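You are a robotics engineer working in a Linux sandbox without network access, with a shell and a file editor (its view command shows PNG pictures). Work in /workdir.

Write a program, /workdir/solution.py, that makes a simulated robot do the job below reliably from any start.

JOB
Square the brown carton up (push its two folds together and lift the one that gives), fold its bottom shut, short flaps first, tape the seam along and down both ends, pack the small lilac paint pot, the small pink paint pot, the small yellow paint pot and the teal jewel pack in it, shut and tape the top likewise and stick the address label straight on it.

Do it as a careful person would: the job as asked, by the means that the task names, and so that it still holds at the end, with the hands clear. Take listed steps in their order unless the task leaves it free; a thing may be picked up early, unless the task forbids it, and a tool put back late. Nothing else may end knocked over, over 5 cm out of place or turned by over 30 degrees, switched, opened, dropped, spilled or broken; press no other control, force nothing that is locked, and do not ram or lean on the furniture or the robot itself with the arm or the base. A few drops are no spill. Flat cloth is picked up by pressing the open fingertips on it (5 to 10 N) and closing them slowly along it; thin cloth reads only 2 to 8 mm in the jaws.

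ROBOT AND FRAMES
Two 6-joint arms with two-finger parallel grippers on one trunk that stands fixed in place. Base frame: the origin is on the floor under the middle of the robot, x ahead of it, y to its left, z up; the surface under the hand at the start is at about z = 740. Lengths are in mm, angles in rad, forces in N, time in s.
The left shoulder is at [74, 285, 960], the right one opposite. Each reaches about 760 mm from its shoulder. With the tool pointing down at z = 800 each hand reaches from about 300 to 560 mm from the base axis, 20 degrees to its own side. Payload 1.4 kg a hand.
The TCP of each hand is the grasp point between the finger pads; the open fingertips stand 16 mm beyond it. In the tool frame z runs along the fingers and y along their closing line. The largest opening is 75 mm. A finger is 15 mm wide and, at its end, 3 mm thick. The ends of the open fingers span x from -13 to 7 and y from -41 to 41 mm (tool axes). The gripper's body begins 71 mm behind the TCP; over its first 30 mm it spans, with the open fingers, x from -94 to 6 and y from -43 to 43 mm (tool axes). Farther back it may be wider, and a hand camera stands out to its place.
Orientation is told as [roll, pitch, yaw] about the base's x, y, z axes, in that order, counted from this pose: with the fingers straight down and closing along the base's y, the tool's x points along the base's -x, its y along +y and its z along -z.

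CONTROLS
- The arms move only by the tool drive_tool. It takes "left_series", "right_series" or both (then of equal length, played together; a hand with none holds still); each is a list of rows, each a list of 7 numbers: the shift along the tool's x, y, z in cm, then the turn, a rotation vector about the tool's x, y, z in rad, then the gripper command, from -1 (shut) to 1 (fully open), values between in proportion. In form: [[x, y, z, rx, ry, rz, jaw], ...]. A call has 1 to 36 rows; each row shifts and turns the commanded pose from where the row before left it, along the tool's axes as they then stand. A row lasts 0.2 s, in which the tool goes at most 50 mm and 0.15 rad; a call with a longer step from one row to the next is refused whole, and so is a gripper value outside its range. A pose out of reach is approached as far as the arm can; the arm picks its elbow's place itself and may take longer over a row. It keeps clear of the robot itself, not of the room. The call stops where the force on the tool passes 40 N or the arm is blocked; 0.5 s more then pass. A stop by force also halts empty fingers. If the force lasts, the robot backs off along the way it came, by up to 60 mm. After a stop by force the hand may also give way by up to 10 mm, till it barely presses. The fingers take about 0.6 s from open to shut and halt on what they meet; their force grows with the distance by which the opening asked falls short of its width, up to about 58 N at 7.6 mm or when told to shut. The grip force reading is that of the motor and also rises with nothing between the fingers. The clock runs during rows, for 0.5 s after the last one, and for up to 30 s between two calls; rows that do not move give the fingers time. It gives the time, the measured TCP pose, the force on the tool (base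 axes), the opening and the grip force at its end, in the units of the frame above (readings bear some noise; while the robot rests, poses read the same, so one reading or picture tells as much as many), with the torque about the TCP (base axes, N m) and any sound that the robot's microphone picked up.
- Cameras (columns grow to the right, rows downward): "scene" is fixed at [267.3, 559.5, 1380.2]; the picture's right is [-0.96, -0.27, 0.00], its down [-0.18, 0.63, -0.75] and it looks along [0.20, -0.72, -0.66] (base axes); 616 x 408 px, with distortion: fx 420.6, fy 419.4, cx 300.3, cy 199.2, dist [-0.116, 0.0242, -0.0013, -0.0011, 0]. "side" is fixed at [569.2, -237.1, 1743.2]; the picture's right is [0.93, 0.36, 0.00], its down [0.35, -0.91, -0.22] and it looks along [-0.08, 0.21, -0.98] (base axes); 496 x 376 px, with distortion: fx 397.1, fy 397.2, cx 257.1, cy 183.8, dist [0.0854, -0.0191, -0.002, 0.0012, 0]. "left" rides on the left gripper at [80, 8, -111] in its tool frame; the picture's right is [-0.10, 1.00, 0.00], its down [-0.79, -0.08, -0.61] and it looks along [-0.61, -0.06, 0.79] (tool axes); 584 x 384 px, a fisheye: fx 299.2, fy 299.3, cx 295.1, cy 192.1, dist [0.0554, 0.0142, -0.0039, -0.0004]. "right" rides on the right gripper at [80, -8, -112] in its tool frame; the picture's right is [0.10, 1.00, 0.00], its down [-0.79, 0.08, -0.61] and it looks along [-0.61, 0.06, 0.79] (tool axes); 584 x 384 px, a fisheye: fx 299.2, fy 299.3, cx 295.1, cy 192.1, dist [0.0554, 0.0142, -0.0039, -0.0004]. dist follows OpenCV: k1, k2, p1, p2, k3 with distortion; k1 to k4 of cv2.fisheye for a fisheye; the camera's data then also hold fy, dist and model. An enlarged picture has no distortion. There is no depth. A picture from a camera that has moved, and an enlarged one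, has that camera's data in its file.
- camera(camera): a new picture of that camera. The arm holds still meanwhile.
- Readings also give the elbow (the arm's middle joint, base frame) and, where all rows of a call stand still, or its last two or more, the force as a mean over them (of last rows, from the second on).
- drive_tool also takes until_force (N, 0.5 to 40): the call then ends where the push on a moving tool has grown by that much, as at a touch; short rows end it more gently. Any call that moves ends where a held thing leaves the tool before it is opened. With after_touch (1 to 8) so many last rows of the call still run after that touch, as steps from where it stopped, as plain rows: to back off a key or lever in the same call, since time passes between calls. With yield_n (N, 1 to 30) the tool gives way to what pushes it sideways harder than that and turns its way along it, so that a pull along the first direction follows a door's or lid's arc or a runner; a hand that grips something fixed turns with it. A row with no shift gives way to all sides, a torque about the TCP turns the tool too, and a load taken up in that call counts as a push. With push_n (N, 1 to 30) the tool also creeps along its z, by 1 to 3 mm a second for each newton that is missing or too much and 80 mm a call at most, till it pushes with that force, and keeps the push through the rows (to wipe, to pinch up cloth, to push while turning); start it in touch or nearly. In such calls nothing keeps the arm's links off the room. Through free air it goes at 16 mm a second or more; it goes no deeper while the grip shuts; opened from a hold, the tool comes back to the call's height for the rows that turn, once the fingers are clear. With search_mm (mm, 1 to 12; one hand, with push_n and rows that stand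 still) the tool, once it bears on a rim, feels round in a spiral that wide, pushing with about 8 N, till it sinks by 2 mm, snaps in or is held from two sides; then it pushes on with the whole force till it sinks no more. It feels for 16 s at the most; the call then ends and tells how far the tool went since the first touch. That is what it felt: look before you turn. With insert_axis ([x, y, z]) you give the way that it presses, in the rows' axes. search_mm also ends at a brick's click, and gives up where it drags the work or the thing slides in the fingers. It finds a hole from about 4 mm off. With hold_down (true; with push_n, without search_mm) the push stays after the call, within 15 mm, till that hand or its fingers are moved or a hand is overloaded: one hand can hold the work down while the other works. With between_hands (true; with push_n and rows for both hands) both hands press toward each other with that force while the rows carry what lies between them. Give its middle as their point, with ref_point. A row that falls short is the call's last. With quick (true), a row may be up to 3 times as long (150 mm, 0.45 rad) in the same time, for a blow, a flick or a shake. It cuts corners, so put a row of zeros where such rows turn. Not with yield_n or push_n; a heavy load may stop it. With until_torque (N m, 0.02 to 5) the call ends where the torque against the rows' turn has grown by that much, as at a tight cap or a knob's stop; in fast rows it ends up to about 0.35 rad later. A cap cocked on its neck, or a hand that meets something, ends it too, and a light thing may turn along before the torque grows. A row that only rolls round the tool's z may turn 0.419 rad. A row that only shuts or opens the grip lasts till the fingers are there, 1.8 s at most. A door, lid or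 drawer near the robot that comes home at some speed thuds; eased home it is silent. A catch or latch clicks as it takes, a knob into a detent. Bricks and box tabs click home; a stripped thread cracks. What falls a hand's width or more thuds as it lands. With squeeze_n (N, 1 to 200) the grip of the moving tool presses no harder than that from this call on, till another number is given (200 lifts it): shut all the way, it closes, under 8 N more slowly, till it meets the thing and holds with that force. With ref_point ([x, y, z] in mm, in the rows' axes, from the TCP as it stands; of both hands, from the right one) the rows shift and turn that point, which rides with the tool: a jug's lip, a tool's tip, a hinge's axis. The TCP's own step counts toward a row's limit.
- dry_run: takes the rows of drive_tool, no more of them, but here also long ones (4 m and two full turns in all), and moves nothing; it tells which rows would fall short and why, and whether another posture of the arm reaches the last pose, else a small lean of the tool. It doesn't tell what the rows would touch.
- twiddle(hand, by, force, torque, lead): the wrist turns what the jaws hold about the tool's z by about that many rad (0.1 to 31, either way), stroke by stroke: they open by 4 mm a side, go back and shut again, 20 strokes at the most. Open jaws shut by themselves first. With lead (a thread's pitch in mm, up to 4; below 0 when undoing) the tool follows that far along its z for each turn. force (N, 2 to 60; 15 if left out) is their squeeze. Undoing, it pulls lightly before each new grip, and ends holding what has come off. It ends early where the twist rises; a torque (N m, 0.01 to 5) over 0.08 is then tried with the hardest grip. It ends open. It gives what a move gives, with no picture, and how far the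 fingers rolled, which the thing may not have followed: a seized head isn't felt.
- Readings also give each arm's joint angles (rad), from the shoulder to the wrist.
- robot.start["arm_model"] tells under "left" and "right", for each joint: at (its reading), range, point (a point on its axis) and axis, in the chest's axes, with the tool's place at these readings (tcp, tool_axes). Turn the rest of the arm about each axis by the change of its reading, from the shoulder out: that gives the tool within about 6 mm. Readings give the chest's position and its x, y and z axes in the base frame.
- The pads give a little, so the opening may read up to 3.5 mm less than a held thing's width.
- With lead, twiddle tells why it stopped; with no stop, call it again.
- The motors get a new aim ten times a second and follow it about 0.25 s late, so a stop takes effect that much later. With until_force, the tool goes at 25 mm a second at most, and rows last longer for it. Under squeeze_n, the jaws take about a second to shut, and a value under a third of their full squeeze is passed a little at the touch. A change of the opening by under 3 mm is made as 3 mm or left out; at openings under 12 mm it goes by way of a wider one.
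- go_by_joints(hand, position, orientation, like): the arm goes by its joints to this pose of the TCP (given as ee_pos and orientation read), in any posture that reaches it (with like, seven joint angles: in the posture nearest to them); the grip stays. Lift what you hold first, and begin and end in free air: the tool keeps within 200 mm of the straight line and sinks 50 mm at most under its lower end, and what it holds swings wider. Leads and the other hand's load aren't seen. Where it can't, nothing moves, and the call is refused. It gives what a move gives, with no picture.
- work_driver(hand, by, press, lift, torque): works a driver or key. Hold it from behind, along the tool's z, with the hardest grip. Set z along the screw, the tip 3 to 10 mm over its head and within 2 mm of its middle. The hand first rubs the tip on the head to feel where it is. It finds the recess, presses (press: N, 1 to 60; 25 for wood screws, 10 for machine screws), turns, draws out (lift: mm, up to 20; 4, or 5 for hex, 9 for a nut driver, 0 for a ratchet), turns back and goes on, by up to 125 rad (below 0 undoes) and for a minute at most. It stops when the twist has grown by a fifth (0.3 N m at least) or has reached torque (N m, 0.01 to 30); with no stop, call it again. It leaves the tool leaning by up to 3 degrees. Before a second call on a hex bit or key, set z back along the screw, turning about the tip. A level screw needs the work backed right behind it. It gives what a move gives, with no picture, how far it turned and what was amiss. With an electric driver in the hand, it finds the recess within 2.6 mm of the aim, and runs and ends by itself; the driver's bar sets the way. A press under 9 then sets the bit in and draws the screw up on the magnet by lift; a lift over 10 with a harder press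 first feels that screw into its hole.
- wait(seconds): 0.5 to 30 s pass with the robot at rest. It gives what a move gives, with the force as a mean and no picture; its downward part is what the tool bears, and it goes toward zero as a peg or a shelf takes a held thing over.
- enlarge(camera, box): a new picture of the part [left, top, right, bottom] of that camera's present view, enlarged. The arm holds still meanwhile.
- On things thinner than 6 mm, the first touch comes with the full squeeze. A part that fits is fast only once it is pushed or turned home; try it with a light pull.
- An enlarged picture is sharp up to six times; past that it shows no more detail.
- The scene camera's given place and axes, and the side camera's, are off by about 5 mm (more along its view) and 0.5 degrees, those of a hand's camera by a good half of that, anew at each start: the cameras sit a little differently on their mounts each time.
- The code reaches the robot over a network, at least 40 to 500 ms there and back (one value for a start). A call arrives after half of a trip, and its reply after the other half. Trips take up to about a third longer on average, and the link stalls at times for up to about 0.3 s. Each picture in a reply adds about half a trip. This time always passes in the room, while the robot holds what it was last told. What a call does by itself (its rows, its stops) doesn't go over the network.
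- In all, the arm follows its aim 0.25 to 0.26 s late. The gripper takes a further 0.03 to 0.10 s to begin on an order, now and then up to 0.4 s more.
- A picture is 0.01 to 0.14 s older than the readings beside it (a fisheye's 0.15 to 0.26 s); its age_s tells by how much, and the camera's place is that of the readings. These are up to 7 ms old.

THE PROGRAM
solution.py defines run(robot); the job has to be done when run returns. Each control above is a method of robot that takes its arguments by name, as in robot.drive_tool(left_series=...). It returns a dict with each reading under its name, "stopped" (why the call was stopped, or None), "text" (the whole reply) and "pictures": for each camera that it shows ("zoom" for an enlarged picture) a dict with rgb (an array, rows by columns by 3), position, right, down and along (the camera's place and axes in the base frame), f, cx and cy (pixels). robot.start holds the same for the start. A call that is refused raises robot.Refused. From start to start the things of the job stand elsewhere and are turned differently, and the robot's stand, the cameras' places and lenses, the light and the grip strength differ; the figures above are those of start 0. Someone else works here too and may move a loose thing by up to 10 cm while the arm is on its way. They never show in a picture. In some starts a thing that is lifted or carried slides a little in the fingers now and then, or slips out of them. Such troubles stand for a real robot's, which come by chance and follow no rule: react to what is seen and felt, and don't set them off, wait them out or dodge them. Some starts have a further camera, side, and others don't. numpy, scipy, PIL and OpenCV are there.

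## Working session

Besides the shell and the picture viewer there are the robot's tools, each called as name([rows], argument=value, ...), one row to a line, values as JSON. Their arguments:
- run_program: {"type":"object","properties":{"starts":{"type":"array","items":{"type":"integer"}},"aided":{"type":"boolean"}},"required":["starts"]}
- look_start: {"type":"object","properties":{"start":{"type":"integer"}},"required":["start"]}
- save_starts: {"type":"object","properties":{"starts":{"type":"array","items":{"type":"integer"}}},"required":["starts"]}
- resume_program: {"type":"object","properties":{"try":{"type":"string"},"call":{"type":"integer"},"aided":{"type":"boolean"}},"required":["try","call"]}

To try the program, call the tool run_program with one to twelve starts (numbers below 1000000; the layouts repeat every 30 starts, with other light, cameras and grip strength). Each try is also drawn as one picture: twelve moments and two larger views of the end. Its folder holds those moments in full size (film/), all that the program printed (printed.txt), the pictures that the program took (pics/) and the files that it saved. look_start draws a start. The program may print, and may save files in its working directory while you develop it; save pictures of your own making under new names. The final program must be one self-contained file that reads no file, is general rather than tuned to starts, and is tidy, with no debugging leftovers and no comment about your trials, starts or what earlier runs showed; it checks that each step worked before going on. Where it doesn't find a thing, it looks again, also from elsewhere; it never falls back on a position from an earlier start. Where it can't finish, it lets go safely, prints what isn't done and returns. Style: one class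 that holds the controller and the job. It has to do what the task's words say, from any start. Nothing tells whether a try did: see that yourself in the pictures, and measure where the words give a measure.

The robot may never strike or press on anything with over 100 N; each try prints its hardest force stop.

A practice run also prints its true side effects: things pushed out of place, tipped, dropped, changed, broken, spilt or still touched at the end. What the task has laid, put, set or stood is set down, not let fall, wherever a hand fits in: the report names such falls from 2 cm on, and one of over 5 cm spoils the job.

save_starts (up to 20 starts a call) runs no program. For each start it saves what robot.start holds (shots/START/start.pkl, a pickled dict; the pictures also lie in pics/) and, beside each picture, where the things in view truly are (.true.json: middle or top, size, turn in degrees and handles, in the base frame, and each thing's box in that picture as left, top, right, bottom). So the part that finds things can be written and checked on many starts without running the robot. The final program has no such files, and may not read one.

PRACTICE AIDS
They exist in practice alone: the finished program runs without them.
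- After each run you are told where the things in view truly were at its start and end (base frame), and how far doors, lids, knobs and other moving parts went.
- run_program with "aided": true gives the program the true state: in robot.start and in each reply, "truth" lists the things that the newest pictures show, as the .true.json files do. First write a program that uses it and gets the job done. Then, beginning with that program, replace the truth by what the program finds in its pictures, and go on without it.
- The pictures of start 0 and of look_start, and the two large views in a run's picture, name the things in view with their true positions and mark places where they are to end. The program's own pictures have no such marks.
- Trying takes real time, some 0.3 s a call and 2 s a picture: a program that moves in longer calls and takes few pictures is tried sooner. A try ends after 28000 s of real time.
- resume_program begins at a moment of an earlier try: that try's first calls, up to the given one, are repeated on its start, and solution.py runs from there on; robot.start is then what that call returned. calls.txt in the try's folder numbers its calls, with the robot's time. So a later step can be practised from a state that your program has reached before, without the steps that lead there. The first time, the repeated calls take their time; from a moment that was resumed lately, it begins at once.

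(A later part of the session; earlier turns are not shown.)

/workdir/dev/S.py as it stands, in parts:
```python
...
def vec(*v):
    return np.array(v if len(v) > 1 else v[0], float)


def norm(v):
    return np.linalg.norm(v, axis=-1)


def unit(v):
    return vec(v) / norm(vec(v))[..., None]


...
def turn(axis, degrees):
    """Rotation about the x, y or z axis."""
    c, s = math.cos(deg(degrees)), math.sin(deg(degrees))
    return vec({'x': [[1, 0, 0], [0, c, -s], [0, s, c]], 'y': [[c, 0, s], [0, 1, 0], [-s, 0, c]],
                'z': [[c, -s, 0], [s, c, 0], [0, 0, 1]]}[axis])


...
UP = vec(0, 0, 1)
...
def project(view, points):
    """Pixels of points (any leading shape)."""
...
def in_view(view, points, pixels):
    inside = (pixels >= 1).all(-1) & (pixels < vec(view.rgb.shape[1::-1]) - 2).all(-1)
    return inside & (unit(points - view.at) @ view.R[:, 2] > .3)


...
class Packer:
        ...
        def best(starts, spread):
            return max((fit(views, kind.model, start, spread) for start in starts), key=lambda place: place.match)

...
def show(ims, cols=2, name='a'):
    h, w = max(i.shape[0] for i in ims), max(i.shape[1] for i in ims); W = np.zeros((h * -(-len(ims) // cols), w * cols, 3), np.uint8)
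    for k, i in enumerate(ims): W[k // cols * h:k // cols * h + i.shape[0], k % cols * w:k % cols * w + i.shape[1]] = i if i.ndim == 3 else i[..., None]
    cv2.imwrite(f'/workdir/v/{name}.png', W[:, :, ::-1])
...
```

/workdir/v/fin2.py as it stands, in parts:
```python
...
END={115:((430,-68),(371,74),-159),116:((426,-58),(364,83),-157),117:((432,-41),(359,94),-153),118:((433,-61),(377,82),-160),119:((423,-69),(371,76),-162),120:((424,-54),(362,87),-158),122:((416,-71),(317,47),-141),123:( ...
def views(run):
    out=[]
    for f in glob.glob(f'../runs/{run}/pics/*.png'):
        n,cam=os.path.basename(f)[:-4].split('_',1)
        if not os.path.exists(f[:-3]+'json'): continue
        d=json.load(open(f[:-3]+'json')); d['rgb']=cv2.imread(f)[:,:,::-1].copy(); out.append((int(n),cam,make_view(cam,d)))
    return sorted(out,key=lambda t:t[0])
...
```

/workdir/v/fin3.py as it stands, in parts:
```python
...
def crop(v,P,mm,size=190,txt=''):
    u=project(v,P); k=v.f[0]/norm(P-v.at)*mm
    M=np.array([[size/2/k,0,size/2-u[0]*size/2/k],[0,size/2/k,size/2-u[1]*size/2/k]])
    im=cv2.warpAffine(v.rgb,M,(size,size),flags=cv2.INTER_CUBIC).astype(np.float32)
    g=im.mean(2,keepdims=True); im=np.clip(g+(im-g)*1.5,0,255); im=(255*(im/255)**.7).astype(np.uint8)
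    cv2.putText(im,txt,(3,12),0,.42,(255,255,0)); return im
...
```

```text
truly, at the end (base frame, mm): brown carton middle [470.0, -27.0, 792.0], turned -150.0 degrees; address label middle [447.0, 14.0, 845.0], turned -59.0 degrees; red tape gun middle [261.0, 357.0, 769.0], turned 53.0 degrees; folded teal t-shirt middle [189.0, 607.0, 771.0], turned -44.0 degrees; folded teal t-shirt middle [193.0, 617.0, 750.0], turned -46.0 degrees; brown carton back wall middle [390.0, 104.0, 792.0], turned to 91.3 degrees (shut 90.0, open 0.0); brown carton back top flap middle [409.0, 71.0, 843.0], turned to 90.3 degrees (shut 90.0, open 0.0); brown carton right wall middle [333.0, -17.0, 792.0], turned to 88.7 degrees (shut 90.0, open 0.0); brown carton right top flap middle [366.0, 2.0, 839.0], turned to 90.0 degrees (shut 90.0, open 0.0)
truly, parts that move: brown carton left bottom flap turns from 90 (shut) to 0 (open) degrees: 0 at the start, 0 to 161.1 on the way, 89.7 at the end; brown carton front bottom flap turns from 90 (shut) to 0 (open) degrees: 0 at the start, -1.5 to 90.4 on the way, 90 at the end; brown carton left wall turns from 90 (shut) to 0 (open) degrees: 2 at the start, 2 to 135 on the way, 88.7 at the end; brown carton left top flap turns from 90 (shut) to 0 (open) degrees: 0 at the start, -1.6 to 164.7 on the way, 92.3 at the end; brown carton back bottom flap turns from 90 (shut) to 0 (open) degrees: 0 at the start, -1.5 to 90.4 on the way, 90 at the end; brown carton front top flap turns from 90 (shut) to 0 (open) degrees: 0 at the start, -0.7 to 90.3 on the way, 90.2 at the end; brown carton back wall turns from 90 (shut) to 0 (open) degrees: 178 at the start, 45 to 178 on the way, 91.3 at the end; brown carton right bottom flap turns from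 90 (shut) to 0 (open) degrees: -0 at the start, -0 to 168.2 on the way, 89.7 at the end
The parcel is packed, taped and labelled.

start 142: the program ran to its end; ended at 1396 s after 776 calls; force stops 0; side effects: none; picture: runs/121_start142/film.png
truly, at the start (base frame, mm): brown carton middle [406.0, -52.0, 742.0], turned -81.0 degrees; small lilac paint pot middle [291.0, -332.0, 759.0], turned 138.0 degrees; brown carton inside top [362.0, -59.0, 818.0], turned -81.0 degrees; small pink paint pot middle [391.0, -459.0, 759.0], turned -128.0 degrees; small yellow paint pot middle [410.0, -371.0, 759.0], turned 48.0 degrees; teal jewel pack middle [271.0, -424.0, 753.0], turned -109.0 degrees; address label middle [574.0, -351.0, 815.0], turned -90.0 degrees; brown carton left bottom flap middle [316.0, -30.0, 748.0], turned to 0.0 degrees (shut 90.0, open 0.0); brown carton front bottom flap middle [318.0, -66.0, 742.0], turned to 0.0 degrees (shut 90.0, open 0.0); brown carton back bottom flap middle [342.0, -214.0, 751.0], turned to 0.0 degrees (shut 90.0, open 0.0); brown carton left wall middle [400.0, -17.0, 748.0], turned to 2.0 degrees (shut 90.0, open 0.0); brown carton back wall middle [429.0, -200.0, 751.0], turned to 178.0 degrees (shut 90.0, open 0.0); brown carton left top flap middle [484.0, -3.0, 748.0], turned to 0.0 degrees (shut 90.0, open 0.0); brown carton front top flap middle [493.0, -38.0, 742.0], turned to 0.0 degrees (shut 90.0, open 0.0); brown carton back top flap middle [517.0, -186.0, 751.0], turned to 0.0 degrees (shut 90.0, open 0.0); label feeder middle [600.0, -351.0, 777.0], turned -90.0 degrees
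truly, at the end (base frame, mm): brown carton middle [404.0, -84.0, 792.0], turned -152.0 degrees; address label middle [386.0, -43.0, 846.0], turned -62.0 degrees; red tape gun middle [384.0, 280.0, 769.0], turned 8.0 degrees; brown carton right top flap middle [301.0, -51.0, 839.0], turned to 90.0 degrees (shut 90.0, open 0.0); brown carton right wall middle [268.0, -69.0, 792.0], turned to 88.7 degrees (shut 90.0, open 0.0); brown carton back wall middle [329.0, 50.0, 792.0], turned to 91.3 degrees (shut 90.0, open 0.0); brown carton front top flap middle [386.0, -51.0, 843.0], turned to 90.3 degrees (shut 90.0, open 0.0); brown carton back top flap middle [347.0, 16.0, 843.0], turned to 90.3 degrees (shut 90.0, open 0.0); folded teal t-shirt middle [563.0, 495.0, 771.0], turned -89.0 degrees
truly, parts that move: brown carton left bottom flap turns from 90 (shut) to 0 (open) degrees: 0 at the start, 0 to 165.5 on the way, 89.7 at the end; brown carton front bottom flap turns from 90 (shut) to 0 (open) degrees: 0 at the start, 0 to 90.4 on the way, 90 at the end; brown carton back bottom flap turns from 90 (shut) to 0 (open) degrees: 0 at the start, 0 to 90.4 on the way, 90 at the end; brown carton left wall turns from 90 (shut) to 0 (open) degrees: 2 at the start, 2 to 135 on the way, 88.7 at the end; brown carton back wall turns from 90 (shut) to 0 (open) degrees: 178 at the start, 45 to 178 on the way, 91.3 at the end; brown carton left top flap turns from 90 (shut) to 0 (open) degrees: 0 at the start, -1.5 to 166.7 on the way, 93.9 at the end; brown carton front top flap turns from 90 (shut) to 0 (open) degrees: 0 at the start, 0 to 90.5 on the way, 90.3 at the end; brown carton back top flap turns from 90 (shut) to 0 (open) degrees: 0 at the start, -1.2 to 90.4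 on the way, 90.3 at the end
The parcel is packed, taped and labelled.

start 143: the program ran to its end; ended at 1509 s after 895 calls; force stops 0; side effects: none; picture: runs/121_start143/film.png
truly, at the start (base frame, mm): brown carton middle [502.0, 52.0, 742.0], turned -85.0 degrees; small lilac paint pot middle [349.0, -264.0, 759.0], turned 151.0 degrees; brown carton inside top [458.0, 48.0, 818.0], turned -85.0 degrees; small pink paint pot middle [428.0, -306.0, 759.0], turned -83.0 degrees; small yellow paint pot middle [345.0, -174.0, 759.0], turned 159.0 degrees; teal jewel pack middle [411.0, -447.0, 753.0], turned 169.0 degrees; address label middle [644.0, -280.0, 815.0], turned -97.0 degrees; brown carton front bottom flap middle [414.0, 45.0, 742.0], turned to 0.0 degrees (shut 90.0, open 0.0); brown carton left bottom flap middle [415.0, 80.0, 748.0], turned to 0.0 degrees (shut 90.0, open 0.0); brown carton back bottom flap middle [426.0, -105.0, 751.0], turned to 0.0 degrees (shut 90.0, open 0.0); brown carton right bottom flap middle [432.0, -139.0, 744.0], turned to -0.0 degrees (shut 90.0, open 0.0); brown carton left wall middle [499.0, 87.0, 748.0], turned to 2.0 degrees (shut 90.0, open 0.0); brown carton back wall middle [514.0, -98.0, 751.0], turned to 178.0 degrees (shut 90.0, open 0.0); label feeder middle [670.0, -283.0, 777.0], turned -97.0 degrees; brown carton left top flap middle [584.0, 94.0, 748.0], turned to 0.0 degrees (shut 90.0, open 0.0); brown carton front top flap middle [591.0, 59.0, 742.0], turned to 0.0 degrees (shut 90.0, open 0.0)
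truly, at the end (base frame, mm): brown carton middle [448.0, -63.0, 792.0], turned -162.0 degrees; address label middle [435.0, -20.0, 845.0], turned -72.0 degrees; red tape gun middle [502.0, 270.0, 769.0], turned 9.0 degrees; brown carton back wall middle [396.0, 81.0, 792.0], turned to 91.9 degrees (shut 90.0, open 0.0); brown carton back top flap middle [407.0, 45.0, 843.0], turned to 90.3 degrees (shut 90.0, open 0.0); brown carton right top flap middle [351.0, -13.0, 838.0], turned to 92.2 degrees (shut 90.0, open 0.0); brown carton right wall middle [316.0, -26.0, 792.0], turned to 88.1 degrees (shut 90.0, open 0.0)
truly, parts that move: brown carton front bottom flap turns from 90 (shut) to 0 (open) degrees: 0 at the start, 0 to 90.5 on the way, 90 at the end; brown carton left bottom flap turns from 90 (shut) to 0 (open) degrees: 0 at the start, 0 to 165.8 on the way, 89.7 at the end; brown carton back bottom flap turns from 90 (shut) to 0 (open) degrees: 0 at the start, 0 to 90.3 on the way, 90 at the end; brown carton right bottom flap turns from 90 (shut) to 0 (open) degrees: -0 at the start, -0 to 160.6 on the way, 89.7 at the end; brown carton left wall turns from 90 (shut) to 0 (open) degrees: 2 at the start, 2 to 135 on the way, 88.1 at the end; brown carton back wall turns from 90 (shut) to 0 (open) degrees: 178 at the start, 45 to 178 on the way, 91.9 at the end; brown carton left top flap turns from 90 (shut) to 0 (open) degrees: 0 at the start, -1.4 to 161.2 on the way, 90.1 at the end; brown carton front top flap turns from 90 (shut) to 0 (open) degrees: 0 at the start, 0 to 90.2 on the way, 90.2 at the end
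The parcel is packed, taped and labelled.

start 144: the program ran to its end; ended at 1475 s after 831 calls; force stops 0; side effects: none; picture: runs/121_start144/film.png
truly, at the start (base frame, mm): brown carton middle [411.0, 33.0, 742.0], turned -72.0 degrees; small lilac paint pot middle [312.0, -321.0, 759.0], turned 157.0 degrees; brown carton inside top [368.0, 19.0, 818.0], turned -72.0 degrees; small pink paint pot middle [469.0, -315.0, 759.0], turned -79.0 degrees; small yellow paint pot middle [297.0, -185.0, 759.0], turned -104.0 degrees; teal jewel pack middle [377.0, -411.0, 753.0], turned 26.0 degrees; address label middle [601.0, -312.0, 815.0], turned -96.0 degrees; brown carton left bottom flap middle [319.0, 39.0, 748.0], turned to 0.0 degrees (shut 90.0, open 0.0); brown carton front bottom flap middle [326.0, 5.0, 742.0], turned to 0.0 degrees (shut 90.0, open 0.0); brown carton left wall middle [400.0, 66.0, 748.0], turned to 2.0 degrees (shut 90.0, open 0.0); brown carton back bottom flap middle [374.0, -138.0, 751.0], turned to 0.0 degrees (shut 90.0, open 0.0); brown carton left top flap middle [480.0, 93.0, 748.0], turned to 0.0 degrees (shut 90.0, open 0.0); brown carton front top flap middle [495.0, 61.0, 742.0], turned to 0.0 degrees (shut 90.0, open 0.0); brown carton back wall middle [458.0, -110.0, 751.0], turned to 178.0 degrees (shut 90.0, open 0.0); brown carton back top flap middle [542.0, -82.0, 751.0], turned to 0.0 degrees (shut 90.0, open 0.0); red tape gun middle [492.0, 321.0, 769.0], turned 6.0 degrees
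truly, at the end (base frame, mm): brown carton middle [437.0, -62.0, 792.0], turned -158.0 degrees; address label middle [420.0, -16.0, 845.0], turned -68.0 degrees; red tape gun middle [489.0, 317.0, 769.0], turned 5.0 degrees; brown carton back wall middle [377.0, 80.0, 792.0], turned to 91.0 degrees (shut 90.0, open 0.0); brown carton back top flap middle [391.0, 44.0, 843.0], turned to 90.3 degrees (shut 90.0, open 0.0); brown carton right top flap middle [338.0, -18.0, 839.0], turned to 90.0 degrees (shut 90.0, open 0.0); brown carton right wall middle [303.0, -33.0, 792.0], turned to 89.0 degrees (shut 90.0, open 0.0); brown carton front top flap middle [423.0, -26.0, 843.0], turned to 90.3 degrees (shut 90.0, open 0.0)
truly, parts that move: brown carton left bottom flap turns from 90 (shut) to 0 (open) degrees: 0 at the start, 0 to 164.9 on the way, 89.7 at the end; brown carton front bottom flap turns from 90 (shut) to 0 (open) degrees: 0 at the start, 0 to 90.6 on the way, 90 at the end; brown carton left wall turns from 90 (shut) to 0 (open) degrees: 2 at the start, 2 to 135 on the way, 89 at the end; brown carton back bottom flap turns from 90 (shut) to 0 (open) degrees: 0 at the start, 0 to 90.4 on the way, 90 at the end; brown carton left top flap turns from 90 (shut) to 0 (open) degrees: 0 at the start, -1.7 to 162.1 on the way, 91 at the end; brown carton front top flap turns from 90 (shut) to 0 (open) degrees: 0 at the start, -0.7 to 90.4 on the way, 90.3 at the end; brown carton back wall turns from 90 (shut) to 0 (open) degrees: 178 at the start, 45 to 178 on the way, 91 at the end; brown carton back top flap turns from 90 (shut) to 0 (open) degrees: 0 at the start, -2.1 to 90.4 on the way, 90.3 at the end
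Taping once more: the carton does not stand right for taping
The parcel is packed, taped and labelled.

start 145: the program ran to its end; ended at 1485 s after 841 calls; force stops 0; side effects: none; picture: runs/121_start145/film.png
truly, at the start (base frame, mm): brown carton middle [389.0, -7.0, 742.0], turned -69.0 degrees; small lilac paint pot middle [302.0, -415.0, 759.0], turned 73.0 degrees; brown carton inside top [347.0, -23.0, 818.0], turned -69.0 degrees; small pink paint pot middle [399.0, -348.0, 759.0], turned -81.0 degrees; small yellow paint pot middle [221.0, -325.0, 759.0], turned -112.0 degrees; teal jewel pack middle [221.0, -169.0, 753.0], turned -29.0 degrees; address label middle [503.0, -323.0, 815.0], turned -115.0 degrees; brown carton left bottom flap middle [297.0, -5.0, 748.0], turned to 0.0 degrees (shut 90.0, open 0.0); brown carton front bottom flap middle [306.0, -39.0, 742.0], turned to 0.0 degrees (shut 90.0, open 0.0); brown carton left wall middle [376.0, 26.0, 748.0], turned to 2.0 degrees (shut 90.0, open 0.0); brown carton back bottom flap middle [360.0, -179.0, 751.0], turned to 0.0 degrees (shut 90.0, open 0.0); brown carton back wall middle [443.0, -147.0, 751.0], turned to 178.0 degrees (shut 90.0, open 0.0); brown carton left top flap middle [455.0, 57.0, 748.0], turned to 0.0 degrees (shut 90.0, open 0.0); brown carton front top flap middle [471.0, 25.0, 742.0], turned to 0.0 degrees (shut 90.0, open 0.0); brown carton back top flap middle [526.0, -114.0, 751.0], turned to 0.0 degrees (shut 90.0, open 0.0); label feeder middle [527.0, -334.0, 777.0], turned -115.0 degrees
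truly, at the end (base frame, mm): brown carton middle [431.0, -91.0, 792.0], turned -159.0 degrees; address label middle [413.0, -46.0, 845.0], turned -69.0 degrees; red tape gun middle [402.0, 222.0, 769.0], turned 9.0 degrees; folded teal t-shirt middle [513.0, 446.0, 771.0], turned -89.0 degrees; label feeder middle [526.0, -334.0, 777.0], turned -115.0 degrees; brown carton right top flap middle [333.0, -45.0, 838.0], turned to 91.2 degrees (shut 90.0, open 0.0); brown carton right wall middle [298.0, -60.0, 792.0], turned to 88.7 degrees (shut 90.0, open 0.0); folded teal t-shirt middle [523.0, 450.0, 750.0], turned -91.0 degrees; brown carton front top flap middle [418.0, -56.0, 843.0], turned to 90.2 degrees (shut 90.0, open 0.0); brown carton back wall middle [374.0, 51.0, 792.0], turned to 91.3 degrees (shut 90.0, open 0.0); brown carton back top flap middle [387.0, 16.0, 843.0], turned to 90.3 degrees (shut 90.0, open 0.0)
truly, parts that move: brown carton left bottom flap turns from 90 (shut) to 0 (open) degrees: 0 at the start, 0 to 165.3 on the way, 89.7 at the end; brown carton front bottom flap turns from 90 (shut) to 0 (open) degrees: 0 at the start, 0 to 90.5 on the way, 90 at the end; brown carton left wall turns from 90 (shut) to 0 (open) degrees: 2 at the start, 2 to 135 on the way, 88.7 at the end; brown carton back bottom flap turns from 90 (shut) to 0 (open) degrees: 0 at the start, 0 to 90.4 on the way, 90 at the end; brown carton back wall turns from 90 (shut) to 0 (open) degrees: 178 at the start, 45 to 178 on the way, 91.3 at the end; brown carton left top flap turns from 90 (shut) to 0 (open) degrees: 0 at the start, -1.5 to 149.1 on the way, 90 at the end; brown carton front top flap turns from 90 (shut) to 0 (open) degrees: 0 at the start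, 0 to 90.3 on the way, 90.2 at the end; brown carton back top flap turns from 90 (shut) to 0 (open) degrees: 0 at the start, -2.2 to 90.4 on the way, 90.3 at the end
The parcel is packed, taped and labelled.

start 146: the program ran to its end; ended at 1342 s after 807 calls; force stops 0; side effects: none; picture: runs/121_start146/film.png
truly, at the start (base frame, mm): brown carton middle [531.0, 59.0, 742.0], turned -101.0 degrees; small lilac paint pot middle [312.0, -198.0, 759.0], turned 109.0 degrees; brown carton inside top [487.0, 67.0, 818.0], turned -101.0 degrees; small pink paint pot middle [341.0, -278.0, 759.0], turned -147.0 degrees; small yellow paint pot middle [445.0, -415.0, 759.0], turned 58.0 degrees; teal jewel pack middle [447.0, -280.0, 753.0], turned -107.0 degrees; address label middle [572.0, -297.0, 815.0], turned -72.0 degrees; brown carton back bottom flap middle [416.0, -72.0, 751.0], turned to 0.0 degrees (shut 90.0, open 0.0); brown carton front bottom flap middle [443.0, 75.0, 742.0], turned to 0.0 degrees (shut 90.0, open 0.0); brown carton left bottom flap middle [454.0, 109.0, 748.0], turned to 0.0 degrees (shut 90.0, open 0.0); brown carton right bottom flap middle [413.0, -108.0, 744.0], turned to -0.0 degrees (shut 90.0, open 0.0); brown carton right wall middle [496.0, -123.0, 744.0], turned to 2.0 degrees (shut 90.0, open 0.0); brown carton back wall middle [503.0, -89.0, 751.0], turned to 178.0 degrees (shut 90.0, open 0.0); label feeder middle [596.0, -289.0, 777.0], turned -72.0 degrees; brown carton left wall middle [537.0, 93.0, 748.0], turned to 2.0 degrees (shut 90.0, open 0.0); brown carton back top flap middle [590.0, -105.0, 751.0], turned to 0.0 degrees (shut 90.0, open 0.0)
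truly, at the end (base frame, mm): brown carton middle [422.0, -63.0, 792.0], turned -159.0 degrees; address label middle [408.0, -20.0, 845.0], turned -70.0 degrees; red tape gun middle [485.0, 313.0, 769.0], turned 8.0 degrees; brown carton back wall middle [364.0, 79.0, 792.0], turned to 91.2 degrees (shut 90.0, open 0.0); brown carton back top flap middle [377.0, 44.0, 843.0], turned to 90.3 degrees (shut 90.0, open 0.0); brown carton right top flap middle [324.0, -18.0, 839.0], turned to 90.0 degrees (shut 90.0, open 0.0); brown carton right wall middle [289.0, -32.0, 792.0], turned to 88.8 degrees (shut 90.0, open 0.0); brown carton front top flap middle [408.0, -27.0, 843.0], turned to 90.3 degrees (shut 90.0, open 0.0)
truly, parts that move: brown carton back bottom flap turns from 90 (shut) to 0 (open) degrees: 0 at the start, -0.1 to 90.4 on the way, 90 at the end; brown carton front bottom flap turns from 90 (shut) to 0 (open) degrees: 0 at the start, 0 to 90.6 on the way, 90 at the end; brown carton left bottom flap turns from 90 (shut) to 0 (open) degrees: 0 at the start, 0 to 164.4 on the way, 89.7 at the end; brown carton right bottom flap turns from 90 (shut) to 0 (open) degrees: -0 at the start, -0 to 167 on the way, 89.8 at the end; brown carton right wall turns from 90 (shut) to 0 (open) degrees: 2 at the start, 2 to 135 on the way, 88.8 at the end; brown carton back wall turns from 90 (shut) to 0 (open) degrees: 178 at the start, 45 to 178 on the way, 91.2 at the end; brown carton left wall turns from 90 (shut) to 0 (open) degrees: 2 at the start, 2 to 135 on the way, 88.8 at the end; brown carton back top flap turns from 90 (shut) to 0 (open) degrees: 0 at the start, 0 to 90.5 on the way, 90.3 at the end
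The parcel is packed, taped and labelled.

start 147: the program ran to its end; ended at 1397 s after 856 calls; force stops 0; side effects: none; picture: runs/121_start147/film.png
truly, at the start (base frame, mm): brown carton middle [443.0, 105.0, 742.0], turned -90.0 degrees; small lilac paint pot middle [447.0, -185.0, 759.0], turned 100.0 degrees; brown carton inside top [398.0, 105.0, 818.0], turned -90.0 degrees; small pink paint pot middle [348.0, -185.0, 759.0], turned -14.0 degrees; small yellow paint pot middle [462.0, -385.0, 759.0], turned 63.0 degrees; teal jewel pack middle [263.0, -328.0, 753.0], turned -32.0 degrees; address label middle [538.0, -270.0, 815.0], turned -90.0 degrees; brown carton back bottom flap middle [354.0, -45.0, 751.0], turned to 0.0 degrees (shut 90.0, open 0.0); brown carton front bottom flap middle [354.0, 105.0, 742.0], turned to 0.0 degrees (shut 90.0, open 0.0); brown carton left bottom flap middle [358.0, 140.0, 748.0], turned to 0.0 degrees (shut 90.0, open 0.0); brown carton right bottom flap middle [358.0, -80.0, 744.0], turned to -0.0 degrees (shut 90.0, open 0.0); brown carton back wall middle [443.0, -45.0, 751.0], turned to 178.0 degrees (shut 90.0, open 0.0); brown carton left wall middle [443.0, 140.0, 748.0], turned to 2.0 degrees (shut 90.0, open 0.0); label feeder middle [564.0, -270.0, 777.0], turned -90.0 degrees; brown carton back top flap middle [532.0, -45.0, 751.0], turned to 0.0 degrees (shut 90.0, open 0.0); brown carton front top flap middle [532.0, 105.0, 742.0], turned to 0.0 degrees (shut 90.0, open 0.0)
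truly, at the end (base frame, mm): brown carton middle [424.0, -40.0, 792.0], turned -156.0 degrees; address label middle [404.0, 2.0, 845.0], turned -67.0 degrees; red tape gun middle [434.0, 315.0, 769.0], turned 10.0 degrees; brown carton back wall middle [358.0, 99.0, 792.0], turned to 91.3 degrees (shut 90.0, open 0.0); brown carton back top flap middle [374.0, 64.0, 843.0], turned to 90.3 degrees (shut 90.0, open 0.0); brown carton right top flap middle [323.0, 0.0, 839.0], turned to 90.0 degrees (shut 90.0, open 0.0); brown carton right wall middle [289.0, -16.0, 792.0], turned to 88.7 degrees (shut 90.0, open 0.0); label feeder middle [564.0, -270.0, 777.0], turned -90.0 degrees
truly, parts that move: brown carton back bottom flap turns from 90 (shut) to 0 (open) degrees: 0 at the start, 0 to 90.4 on the way, 90 at the end; brown carton front bottom flap turns from 90 (shut) to 0 (open) degrees: 0 at the start, 0 to 90.4 on the way, 90 at the end; brown carton left bottom flap turns from 90 (shut) to 0 (open) degrees: 0 at the start, 0 to 164.7 on the way, 89.7 at the end; brown carton right bottom flap turns from 90 (shut) to 0 (open) degrees: -0 at the start, -0 to 162.8 on the way, 89.7 at the end; brown carton back wall turns from 90 (shut) to 0 (open) degrees: 178 at the start, 45 to 178 on the way, 91.3 at the end; brown carton left wall turns from 90 (shut) to 0 (open) degrees: 2 at the start, 2 to 135 on the way, 88.7 at the end; brown carton back top flap turns from 90 (shut) to 0 (open) degrees: 0 at the start, -1.8 to 90.4 on the way, 90.3 at the end; brown carton front top flap turns from 90 (shut) to 0 (open) degrees: 0 at the start, 0 to 90.4 on the way, 90.3 at the end
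The parcel is packed, taped and labelled.

start 148: the program ran to its end; ended at 1327 s after 796 calls; force stops 0; side effects: none; picture: runs/121_start148/film.png
truly, at the start (base frame, mm): brown carton middle [467.0, 92.0, 742.0], turned -123.0 degrees; small lilac paint pot middle [423.0, -235.0, 759.0], turned 151.0 degrees; brown carton inside top [429.0, 117.0, 818.0], turned -123.0 degrees; small pink paint pot middle [470.0, -329.0, 759.0], turned -155.0 degrees; small yellow paint pot middle [339.0, -266.0, 759.0], turned -104.0 degrees; teal jewel pack middle [376.0, -395.0, 753.0], turned 10.0 degrees; address label middle [583.0, -272.0, 815.0], turned -60.0 degrees; brown carton back bottom flap middle [311.0, 15.0, 751.0], turned to 0.0 degrees (shut 90.0, open 0.0); brown carton right bottom flap middle [295.0, -17.0, 744.0], turned to -0.0 degrees (shut 90.0, open 0.0); brown carton back wall middle [386.0, -34.0, 751.0], turned to 178.0 degrees (shut 90.0, open 0.0); brown carton right wall middle [366.0, -63.0, 744.0], turned to 2.0 degrees (shut 90.0, open 0.0); brown carton front bottom flap middle [392.0, 141.0, 742.0], turned to 0.0 degrees (shut 90.0, open 0.0); brown carton left bottom flap middle [415.0, 168.0, 748.0], turned to 0.0 degrees (shut 90.0, open 0.0); brown carton left wall middle [486.0, 122.0, 748.0], turned to 2.0 degrees (shut 90.0, open 0.0); brown carton back top flap middle [460.0, -82.0, 751.0], turned to 0.0 degrees (shut 90.0, open 0.0); brown carton right top flap middle [438.0, -109.0, 744.0], turned to -0.0 degrees (shut 90.0, open 0.0)
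truly, at the end (base frame, mm): brown carton middle [428.0, -61.0, 792.0], turned -160.0 degrees; address label middle [414.0, -22.0, 845.0], turned -70.0 degrees; red tape gun middle [485.0, 314.0, 769.0], turned 10.0 degrees; brown carton back wall middle [371.0, 81.0, 792.0], turned to 92.1 degrees (shut 90.0, open 0.0); brown carton back top flap middle [384.0, 45.0, 843.0], turned to 90.3 degrees (shut 90.0, open 0.0); brown carton right top flap middle [330.0, -14.0, 837.0], turned to 92.6 degrees (shut 90.0, open 0.0); brown carton right wall middle [294.0, -29.0, 792.0], turned to 87.9 degrees (shut 90.0, open 0.0); brown carton front top flap middle [415.0, -25.0, 843.0], turned to 90.1 degrees (shut 90.0, open 0.0)
truly, parts that move: brown carton back bottom flap turns from 90 (shut) to 0 (open) degrees: 0 at the start, -0.1 to 90.4 on the way, 90 at the end; brown carton right bottom flap turns from 90 (shut) to 0 (open) degrees: -0 at the start, -0 to 163.3 on the way, 89.7 at the end; brown carton back wall turns from 90 (shut) to 0 (open) degrees: 178 at the start, 45 to 178 on the way, 92.1 at the end; brown carton right wall turns from 90 (shut) to 0 (open) degrees: 2 at the start, 2 to 135 on the way, 87.9 at the end; brown carton front bottom flap turns from 90 (shut) to 0 (open) degrees: 0 at the start, 0 to 90.5 on the way, 90 at the end; brown carton left bottom flap turns from 90 (shut) to 0 (open) degrees: 0 at the start, 0 to 166.5 on the way, 89.7 at the end; brown carton left wall turns from 90 (shut) to 0 (open) degrees: 2 at the start, 2 to 135 on the way, 87.9 at the end; brown carton back top flap turns from 90 (shut) to 0 (open) degrees: 0 at the start, -1.2 to 90.5 on the way, 90.3 at the end
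The parcel is packed, taped and labelled.

start 149: the program ran to its end; ended at 1356 s after 802 calls; force stops 0; side effects: none; picture: runs/121_start149/film.png
truly, at the start (base frame, mm): brown carton middle [421.0, 95.0, 742.0], turned -35.0 degrees; small lilac paint pot middle [412.0, -192.0, 759.0], turned 88.0 degrees; brown carton inside top [395.0, 58.0, 818.0], turned -35.0 degrees; small pink paint pot middle [415.0, -384.0, 759.0], turned -142.0 degrees; small yellow paint pot middle [399.0, -291.0, 759.0], turned 86.0 degrees; teal jewel pack middle [312.0, -306.0, 753.0], turned 160.0 degrees; address label middle [555.0, -335.0, 815.0], turned -124.0 degrees; brown carton left bottom flap middle [343.0, 46.0, 748.0], turned to 0.0 degrees (shut 90.0, open 0.0); brown carton front bottom flap middle [370.0, 22.0, 742.0], turned to 0.0 degrees (shut 90.0, open 0.0); brown carton left wall middle [393.0, 115.0, 748.0], turned to 2.0 degrees (shut 90.0, open 0.0); brown carton back bottom flap middle [492.0, -65.0, 751.0], turned to 0.0 degrees (shut 90.0, open 0.0); brown carton left top flap middle [442.0, 184.0, 748.0], turned to 0.0 degrees (shut 90.0, open 0.0); brown carton front top flap middle [473.0, 167.0, 742.0], turned to 0.0 degrees (shut 90.0, open 0.0); brown carton back wall middle [543.0, 8.0, 751.0], turned to 178.0 degrees (shut 90.0, open 0.0); label feeder middle [577.0, -350.0, 777.0], turned -124.0 degrees; brown carton back top flap middle [595.0, 80.0, 751.0], turned to 0.0 degrees (shut 90.0, open 0.0)
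truly, at the end (base frame, mm): brown carton middle [421.0, -72.0, 792.0], turned -162.0 degrees; address label middle [411.0, -28.0, 845.0], turned -71.0 degrees; brown carton back wall middle [372.0, 74.0, 792.0], turned to 91.1 degrees (shut 90.0, open 0.0); brown carton right top flap middle [326.0, -20.0, 839.0], turned to 90.0 degrees (shut 90.0, open 0.0); brown carton right wall middle [289.0, -32.0, 792.0], turned to 88.9 degrees (shut 90.0, open 0.0); brown carton back top flap middle [383.0, 38.0, 843.0], turned to 90.3 degrees (shut 90.0, open 0.0); red tape gun middle [541.0, 309.0, 769.0], turned 7.0 degrees; brown carton front top flap middle [409.0, -35.0, 843.0], turned to 90.3 degrees (shut 90.0, open 0.0); label feeder middle [577.0, -350.0, 777.0], turned -124.0 degrees
truly, parts that move: brown carton left bottom flap turns from 90 (shut) to 0 (open) degrees: 0 at the start, 0 to 165.2 on the way, 89.7 at the end; brown carton front bottom flap turns from 90 (shut) to 0 (open) degrees: 0 at the start, 0 to 90.5 on the way, 90 at the end; brown carton left wall turns from 90 (shut) to 0 (open) degrees: 2 at the start, 2 to 135 on the way, 88.9 at the end; brown carton back bottom flap turns from 90 (shut) to 0 (open) degrees: 0 at the start, 0 to 90.4 on the way, 90 at the end; brown carton left top flap turns from 90 (shut) to 0 (open) degrees: 0 at the start, -1.6 to 166.1 on the way, 92.9 at the end; brown carton front top flap turns from 90 (shut) to 0 (open) degrees: 0 at the start, -3.8 to 90.3 on the way, 90.3 at the end; brown carton back wall turns from 90 (shut) to 0 (open) degrees: 178 at the start, 45 to 178 on the way, 91.1 at the end; brown carton back top flap turns from 90 (shut) to 0 (open) degrees: 0 at the start, 0 to 90.5 on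 the way, 90.3 at the end
The parcel is packed, taped and labelled.
```

```bash
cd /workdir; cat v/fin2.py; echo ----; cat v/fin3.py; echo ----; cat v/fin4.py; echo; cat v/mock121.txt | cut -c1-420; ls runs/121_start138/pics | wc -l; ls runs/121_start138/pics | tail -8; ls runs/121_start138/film
```

```text
import sys,glob,os,json; sys.path.insert(0,'../dev')
from S import *
END={115:((430,-68),(371,74),-159),116:((426,-58),(364,83),-157),117:((432,-41),(359,94),-153),118:((433,-61),(377,82),-160),119:((423,-69),(371,76),-162),120:((424,-54),(362,87),-158),122:((416,-71),(317,47),-141),123:((417,-113),(340,20),-151),124:((453,-30),(370,99),-149)}
def views(run):
    out=[]
    for f in glob.glob(f'../runs/{run}/pics/*.png'):
        n,cam=os.path.basename(f)[:-4].split('_',1)
        if not os.path.exists(f[:-3]+'json'): continue
        d=json.load(open(f[:-3]+'json')); d['rgb']=cv2.imread(f)[:,:,::-1].copy(); out.append((int(n),cam,make_view(cam,d)))
    return sorted(out,key=lambda t:t[0])
def final(n):
    a,b,yaw=END[n]; at=vec((a[0]+b[0])/2,(a[1]+b[1])/2,0); G=turn('z',yaw+180); V=views(f'114_start{n}'); last=V[-1][0]; out=[]
    for nrm,P,A,box,back in ((UP,at+844.7*UP,G,(-125,125,-85,85,0,1.),60),)+tuple((s*G[:,0],at+792*UP+s*114*G[:,0],np.c_[G[:,1]*s,UP,G[:,0]*s],(-85,85,-65,65,0,1.),110) for s in (-1,1)):
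        best=(0,np.zeros((9,9,3),np.uint8),'')
        for k,cam,v in V:
            if k<last-back or not in_view(v,P,project(v,P)): continue
            im=ortho(v,P,A,*box); r=im.astype(int); h,w=r.shape[:2]; r=r[20:h-20,20:w-20]; brown=((r[...,0]>r[...,2]+8)|(r.min(2)>130)).mean()
            sc=min(v.f[0]/norm(P-v.at),1)*(unit(v.at-P)@nrm)*brown**4
            if sc>best[0]: best=sc,im,f'{last-k} {cam}'
        out.append(best[1:])
    im=np.zeros((170,250+340,3),np.uint8); x=0
    for (i,t),w in zip(out,(250,170,170)):
        im[:i.shape[0],x:x+i.shape[1]]=i; cv2.putText(im,f'{n} {t}',(x+5,163),0,.45,(255,255,255)); x+=w
    return im
if __name__=='__main__': show([final(n) for n in END],2)
----
from fin2 import *
def crop(v,P,mm,size=190,txt=''):
    u=project(v,P); k=v.f[0]/norm(P-v.at)*mm
    M=np.array([[size/2/k,0,size/2-u[0]*size/2/k],[0,size/2/k,size/2-u[1]*size/2/k]])
    im=cv2.warpAffine(v.rgb,M,(size,size),flags=cv2.INTER_CUBIC).astype(np.float32)
    g=im.mean(2,keepdims=True); im=np.clip(g+(im-g)*1.5,0,255); im=(255*(im/255)**.7).astype(np.uint8)
    cv2.putText(im,txt,(3,12),0,.42,(255,255,0)); return im
if __name__=='__main__':
    ims=[]
    for n,(a,b,yaw) in END.items():
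        at=vec((a[0]+b[0])/2,(a[1]+b[1])/2,0); G=turn('z',yaw+180); V=views(f'114_start{n}'); last=V[-1][0]
        P=at+800*UP+112*G[:,0]
        sc=[t for t in V if t[1]=='scene']
        f=sorted(glob.glob(f'../runs/114_start{n}/film/*.png'))[-1]
        fv=sc[-1][2]; 
        best=[]
        for k,cam,v in V:
            if k<last-85 or cam=='right' or not in_view(v,P,project(v,P)): continue
            u=project(v,P).astype(int); r=v.rgb[max(u[1]-12,0):u[1]+12,max(u[0]-12,0):u[0]+12].astype(int)
            best.append(((r[...,0]>r[...,2]+12).mean()*(.15+max(unit(v.at-P)@G[:,0],0)),k,cam,v))
        best.sort(key=lambda t:-t[0]); seen=[]
        for s,k,cam,v in best:
            if len(seen)<2 and all(cam!=c or abs(k-j)>12 for j,c in seen): seen.append((k,cam)); ims.append(crop(v,P,95,txt=f'{n} -{last-k} {cam}'))
        ims+= [np.zeros((190,190,3),np.uint8)]*(2-len(seen))
    show(ims,6)
----
from fin3 import *
def tapeness(im):
    h=cv2.cvtColor(im,cv2.COLOR_RGB2HSV); return ((h[...,0]>9)&(h[...,0]<24)&(h[...,1]>135)&(h[...,2]>110))
if __name__=='__main__':
    ims=[]
    for n in END:
        V=views(f'114_start{n}'); last=V[-1][0]; P=vec(405,15,905); cand=[]
        for k,cam,v in V:
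            if cam=='scene' and .3*last<k<.62*last:
                u=project(v,P+13*UP).astype(int); r=v.rgb[max(u[1]-45,0):u[1]+45,max(u[0]-45,0):u[0]+45]
                cand.append((tapeness(r).mean(),k,v))
        cand.sort(key=lambda t:-t[0]); seen=[]
        for s,k,v in cand:
            if len(seen)<2 and all(abs(k-j)>8 for j in seen): seen.append(k); ims.append(crop(v,P-30*UP,175,txt=f'{n} {k}'))
    show(ims,6)

== 0: sim 1170 cpu 33: erect(375 30 87°)14 cpu13; reloc lilac(460 -258>460 -380); reloc yellow(529 -183>440 -300); longs(400 20 28°)14; 0.8; h_gun(408 464 70°)14; pack(380 -40 35°)14; pack(380 -40 52°)14; 0.4; 0.9; horts(500 20 85°)14; longs(400 20 28°)14; 0.8
== 1: sim 1159 cpu 34: erect(400 -19 87°)13 cpu12; reloc pink(356 -227>300 -440); horts(400 3 90°)14; longs(400 3 22°)14; 0.9; h_gun(383 415 70°)14; pack(380 -57 35°)14; pack(380 -57 52°)14; 0.4; 0.9; horts(500 3 85°)14;  !fold_shorts[4] l:cmdarm-1 r:cmdarm-1; longs(400 3 22°)14; 0.8
== 2: sim 1280 cpu 72: erect(350 -68 79°)5 cpu23; reloc pink(312 -391>320 -460); reloc yellow(332 -301>500 -320); reloc jewel(218 -329>240 -400); reloc yellow(500 -320>560 -320); erect(350 -68 79°)5 stay cpu4; horts(400 -17 90°)14; longs(375 -17 22°)14; 0.7; h_gun(333 365 86°)14 cpu7; pack(380 -77 35°)14; pack(380 -77 52°)14; 0.4; 0.9; horts(475 -17 90°)8; horts(475 -17 90°)8 stay; longs(400 8 28°)12 via(443 15 90°);
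== 3: sim 1191 cpu 39: erect(475 -19 87°)11 cpu14; reloc pink(308 -103>380 -460); horts(400 3 90°)14; longs(400 3 22°)14; 0.9; h_gun(408 415 78°)14; pack(380 -57 35°)14; pack(380 -57 52°)14; 0.4; 0.9; reloc jewel(490 -410>460 -420); horts(500 -22 85°)14; longs(400 3 22°)14; 0.8
== 4: sim 1222 cpu 61: erect(400 120 110°)10 via(403 165 155°) cpu37; reloc pink(517 -125>540 -200); erect(400 95 110°)14; horts(425 45 90°)14; longs(425 45 28°)14; 0.8; h_gun(360 528 85°)14; pack(405 10 35°)14; pack(405 10 52°)14; 0.4; 0.9; reloc jewel(702 -155>540 -200); reloc lilac(753 -102>540 -200); horts(500 20 90°)14; longs(425 45 28°)14; 0.8
== 6: sim 1200 cpu 57: erect(425 120 118°)14 via(349 131 149°) cpu33; reloc jewel(528 -150>560 -220); erect(425 120 118°)14; horts(425 45 90°)14; longs(425 45 28°)13; 1.0; h_gun(360 528 85°)14; pack(405 10 35°)14; pack(405 10 52°)14; 0.4; 0.9; reloc pink(706 -60>540 -200); horts(500 20 90°)13; longs(425 45 28°)14; 0.8
== 7: sim 1142 cpu 30: erect(375 56 103°)11; horts(400 4 90°)14; longs(400 4 22°)14; 0.9; h_gun(408 414 78°)14; pack(380 -56 35°)14; pack(380 -56 52°)14; 0.4; 0.9; horts(500 54 85°)10;  !fold_shorts[3] l:arm-31 r:arm-31; longs(400 4 22°)14; 0.8;  !draw_longs[4] l:cmdarm-1 r:cmdarm-1
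== 9: sim 1187 cpu 38: erect(400 -45 87°)14 cpu13; reloc jewel(286 -304>380 -440); reloc pink(409 -321>480 -400); horts(400 1 90°)14; longs(400 26 28°)14; 0.8; h_gun(358 414 78°)14; pack(380 -59 35°)14; pack(380 -59 52°)14; 0.4; 0.9; horts(500 1 85°)14; longs(400 1 22°)14; 0.8
== 11: sim 1183 cpu 49: erect(375 -21 79°)14 via(381 13 79°) cpu18; reloc lilac(273 -182>340 -460); erect(375 -21 79°)14 cpu9; horts(400 2 90°)14; longs(400 27 28°)14; 0.8; h_gun(359 413 70°)14; pack(380 -58 35°)14; pack(380 -58 52°)14; 0.4; 0.2; 0.7; horts(500 27 95°)14; longs(400 27 28°)14; 0.9
== 13: sim 1159 cpu 22: erect(400 5 95°)14; reloc lilac(339 -239>500 -420); horts(400 19 90°)14; longs(400 19 28°)14; 0.8; h_gun(408 464 70°)14; pack(380 -41 35°)14; pack(380 -41 52°)14; 0.4; 0.9; horts(500 -6 85°)14; longs(400 19 28°)14; 0.8
== 24: sim 1137 cpu 22: erect(425 6 103°)14; horts(400 20 90°)14; longs(400 20 28°)14; 0.8; h_gun(408 465 70°)14; pack(380 -15 35°)14; pack(380 -15 52°)14; 0.4; 0.3; 0.8; horts(500 20 85°)14; longs(400 20 28°)14; 0.8
690
860_scene.json
860_scene.png
861_side.json
861_side.png
862_left.json
862_left.png
863_right.json
863_right.png
00_0s.png
01_230s.png
02_566s.png
03_802s.png
04_887s.png
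05_977s.png
06_1054s.png
07_1103s.png
08_1144s.png
09_1265s.png
10_1341s.png
11_1378s.png
```

```bash
cd /workdir/v; cat > ends.py <<'EOF'
import os
RUN=os.environ.get('RUN','121')
ENDS={'121':{138:((434,-67),(366,70),-154),139:((429,-63),(372,80),-160),140:((430,-58),(373,84),-159),141:((470,-27),(390,104),-150),142:((404,-84),(329,50),-152),143:((448,-63),(396,81),-162),144:((437,-62),(377,80),-158),145:((431,-91),(374,51),-159),146:((422,-63),(364,79),-159),147:((424,-40),(358,99),-156),148:((428,-61),(371,81),-160),149:((421,-72),(372,74),-162)}}
EOF
sed -i "s/^END={115.*/from ends import *\nEND=ENDS[RUN]/; s/114_start/{RUN}_start/g" fin2.py; sed -i "s/114_start/{RUN}_start/g" fin3.py fin4.py; export OMP_NUM_THREADS=1; (python3 fin2.py && cp a.png a2.png) ; (python3 fin4.py && cp a.png a4.png)
```

```text
(no output)
```

View /workdir/v/a2.png

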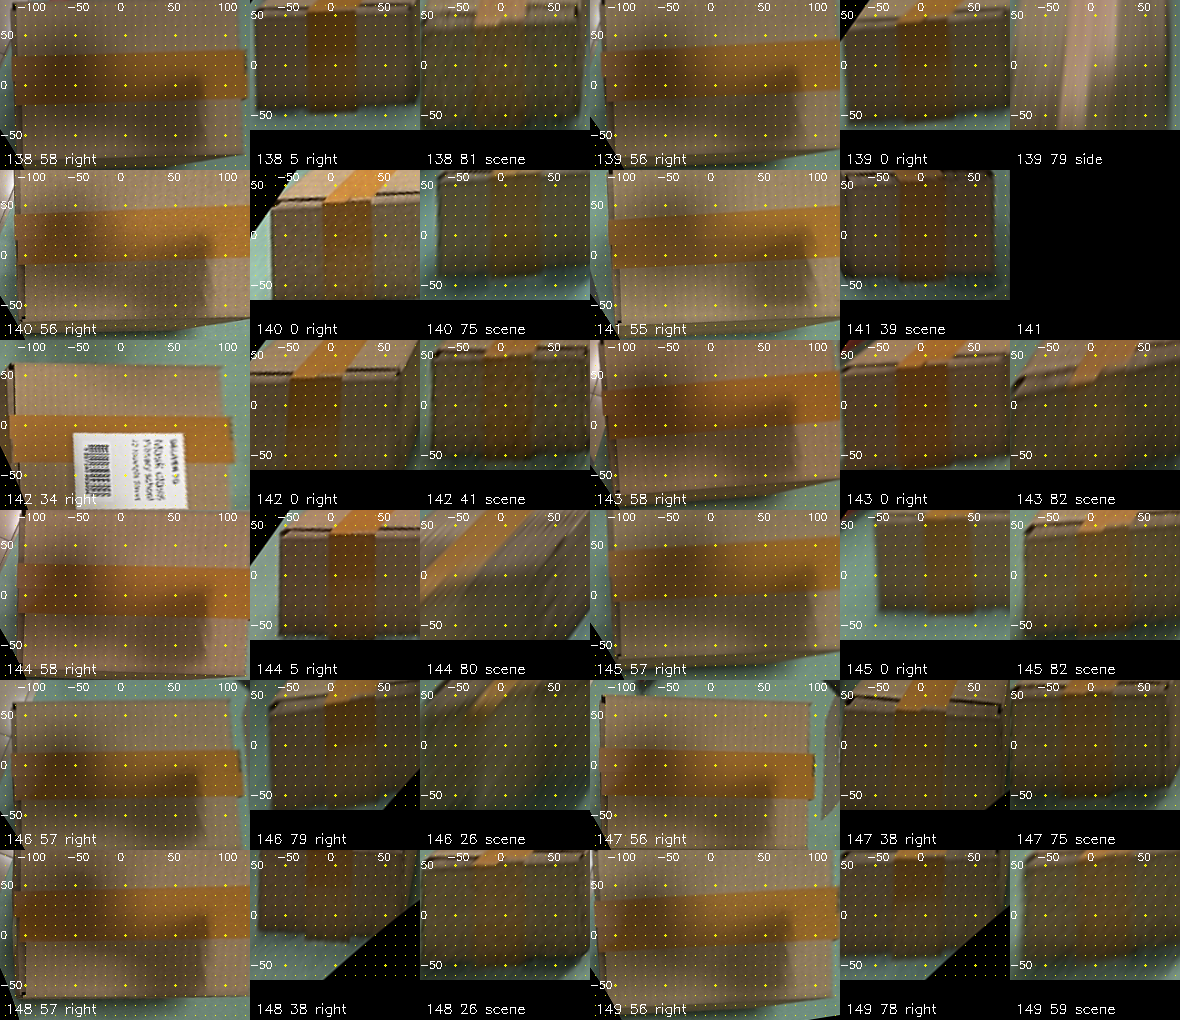

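```bash
cd /workdir/v; cat > w146.py <<'EOF'
from fin3 import *
def walls(n,sgn,count=6,lo=0,hi=1.):
    a,b,yaw=END[n]; at=vec((a[0]+b[0])/2,(a[1]+b[1])/2,0); G=turn('z',yaw+180); V=views(f'{RUN}_start{n}'); last=V[-1][0]
    P=at+792*UP+sgn*114*G[:,0]; best=[]
    for k,cam,v in V:
        if not lo*last<=k<=hi*last or not in_view(v,P,project(v,P)): continue
        u=project(v,P).astype(int); r=v.rgb[max(u[1]-14,0):u[1]+14,max(u[0]-14,0):u[0]+14].astype(int)
        best.append(((r[...,0]>r[...,2]+10).mean()*max(unit(v.at-P)@G[:,0]*sgn,0)*min(1,v.f[0]/norm(P-v.at)),k,cam,v))
    best.sort(key=lambda t:-t[0]); seen=[]; ims=[]
    for s,k,cam,v in best:
        if len(seen)<count and all(cam!=c or abs(k-j)>10 for j,c in seen): seen.append((k,cam)); ims.append(crop(v,P,105,txt=f'{n} {k}/{last} {cam}'))
    return ims+[np.zeros((190,190,3),np.uint8)]*(count-len(ims))
if __name__=='__main__':
    show(walls(146,-1,6,.55)+walls(146,1,6,.55)+walls(139,1,2,.85)+walls(141,1,2,.85)+walls(144,1,2,.85),6)
EOF
python3 w146.py
```

```text
(no output)
```

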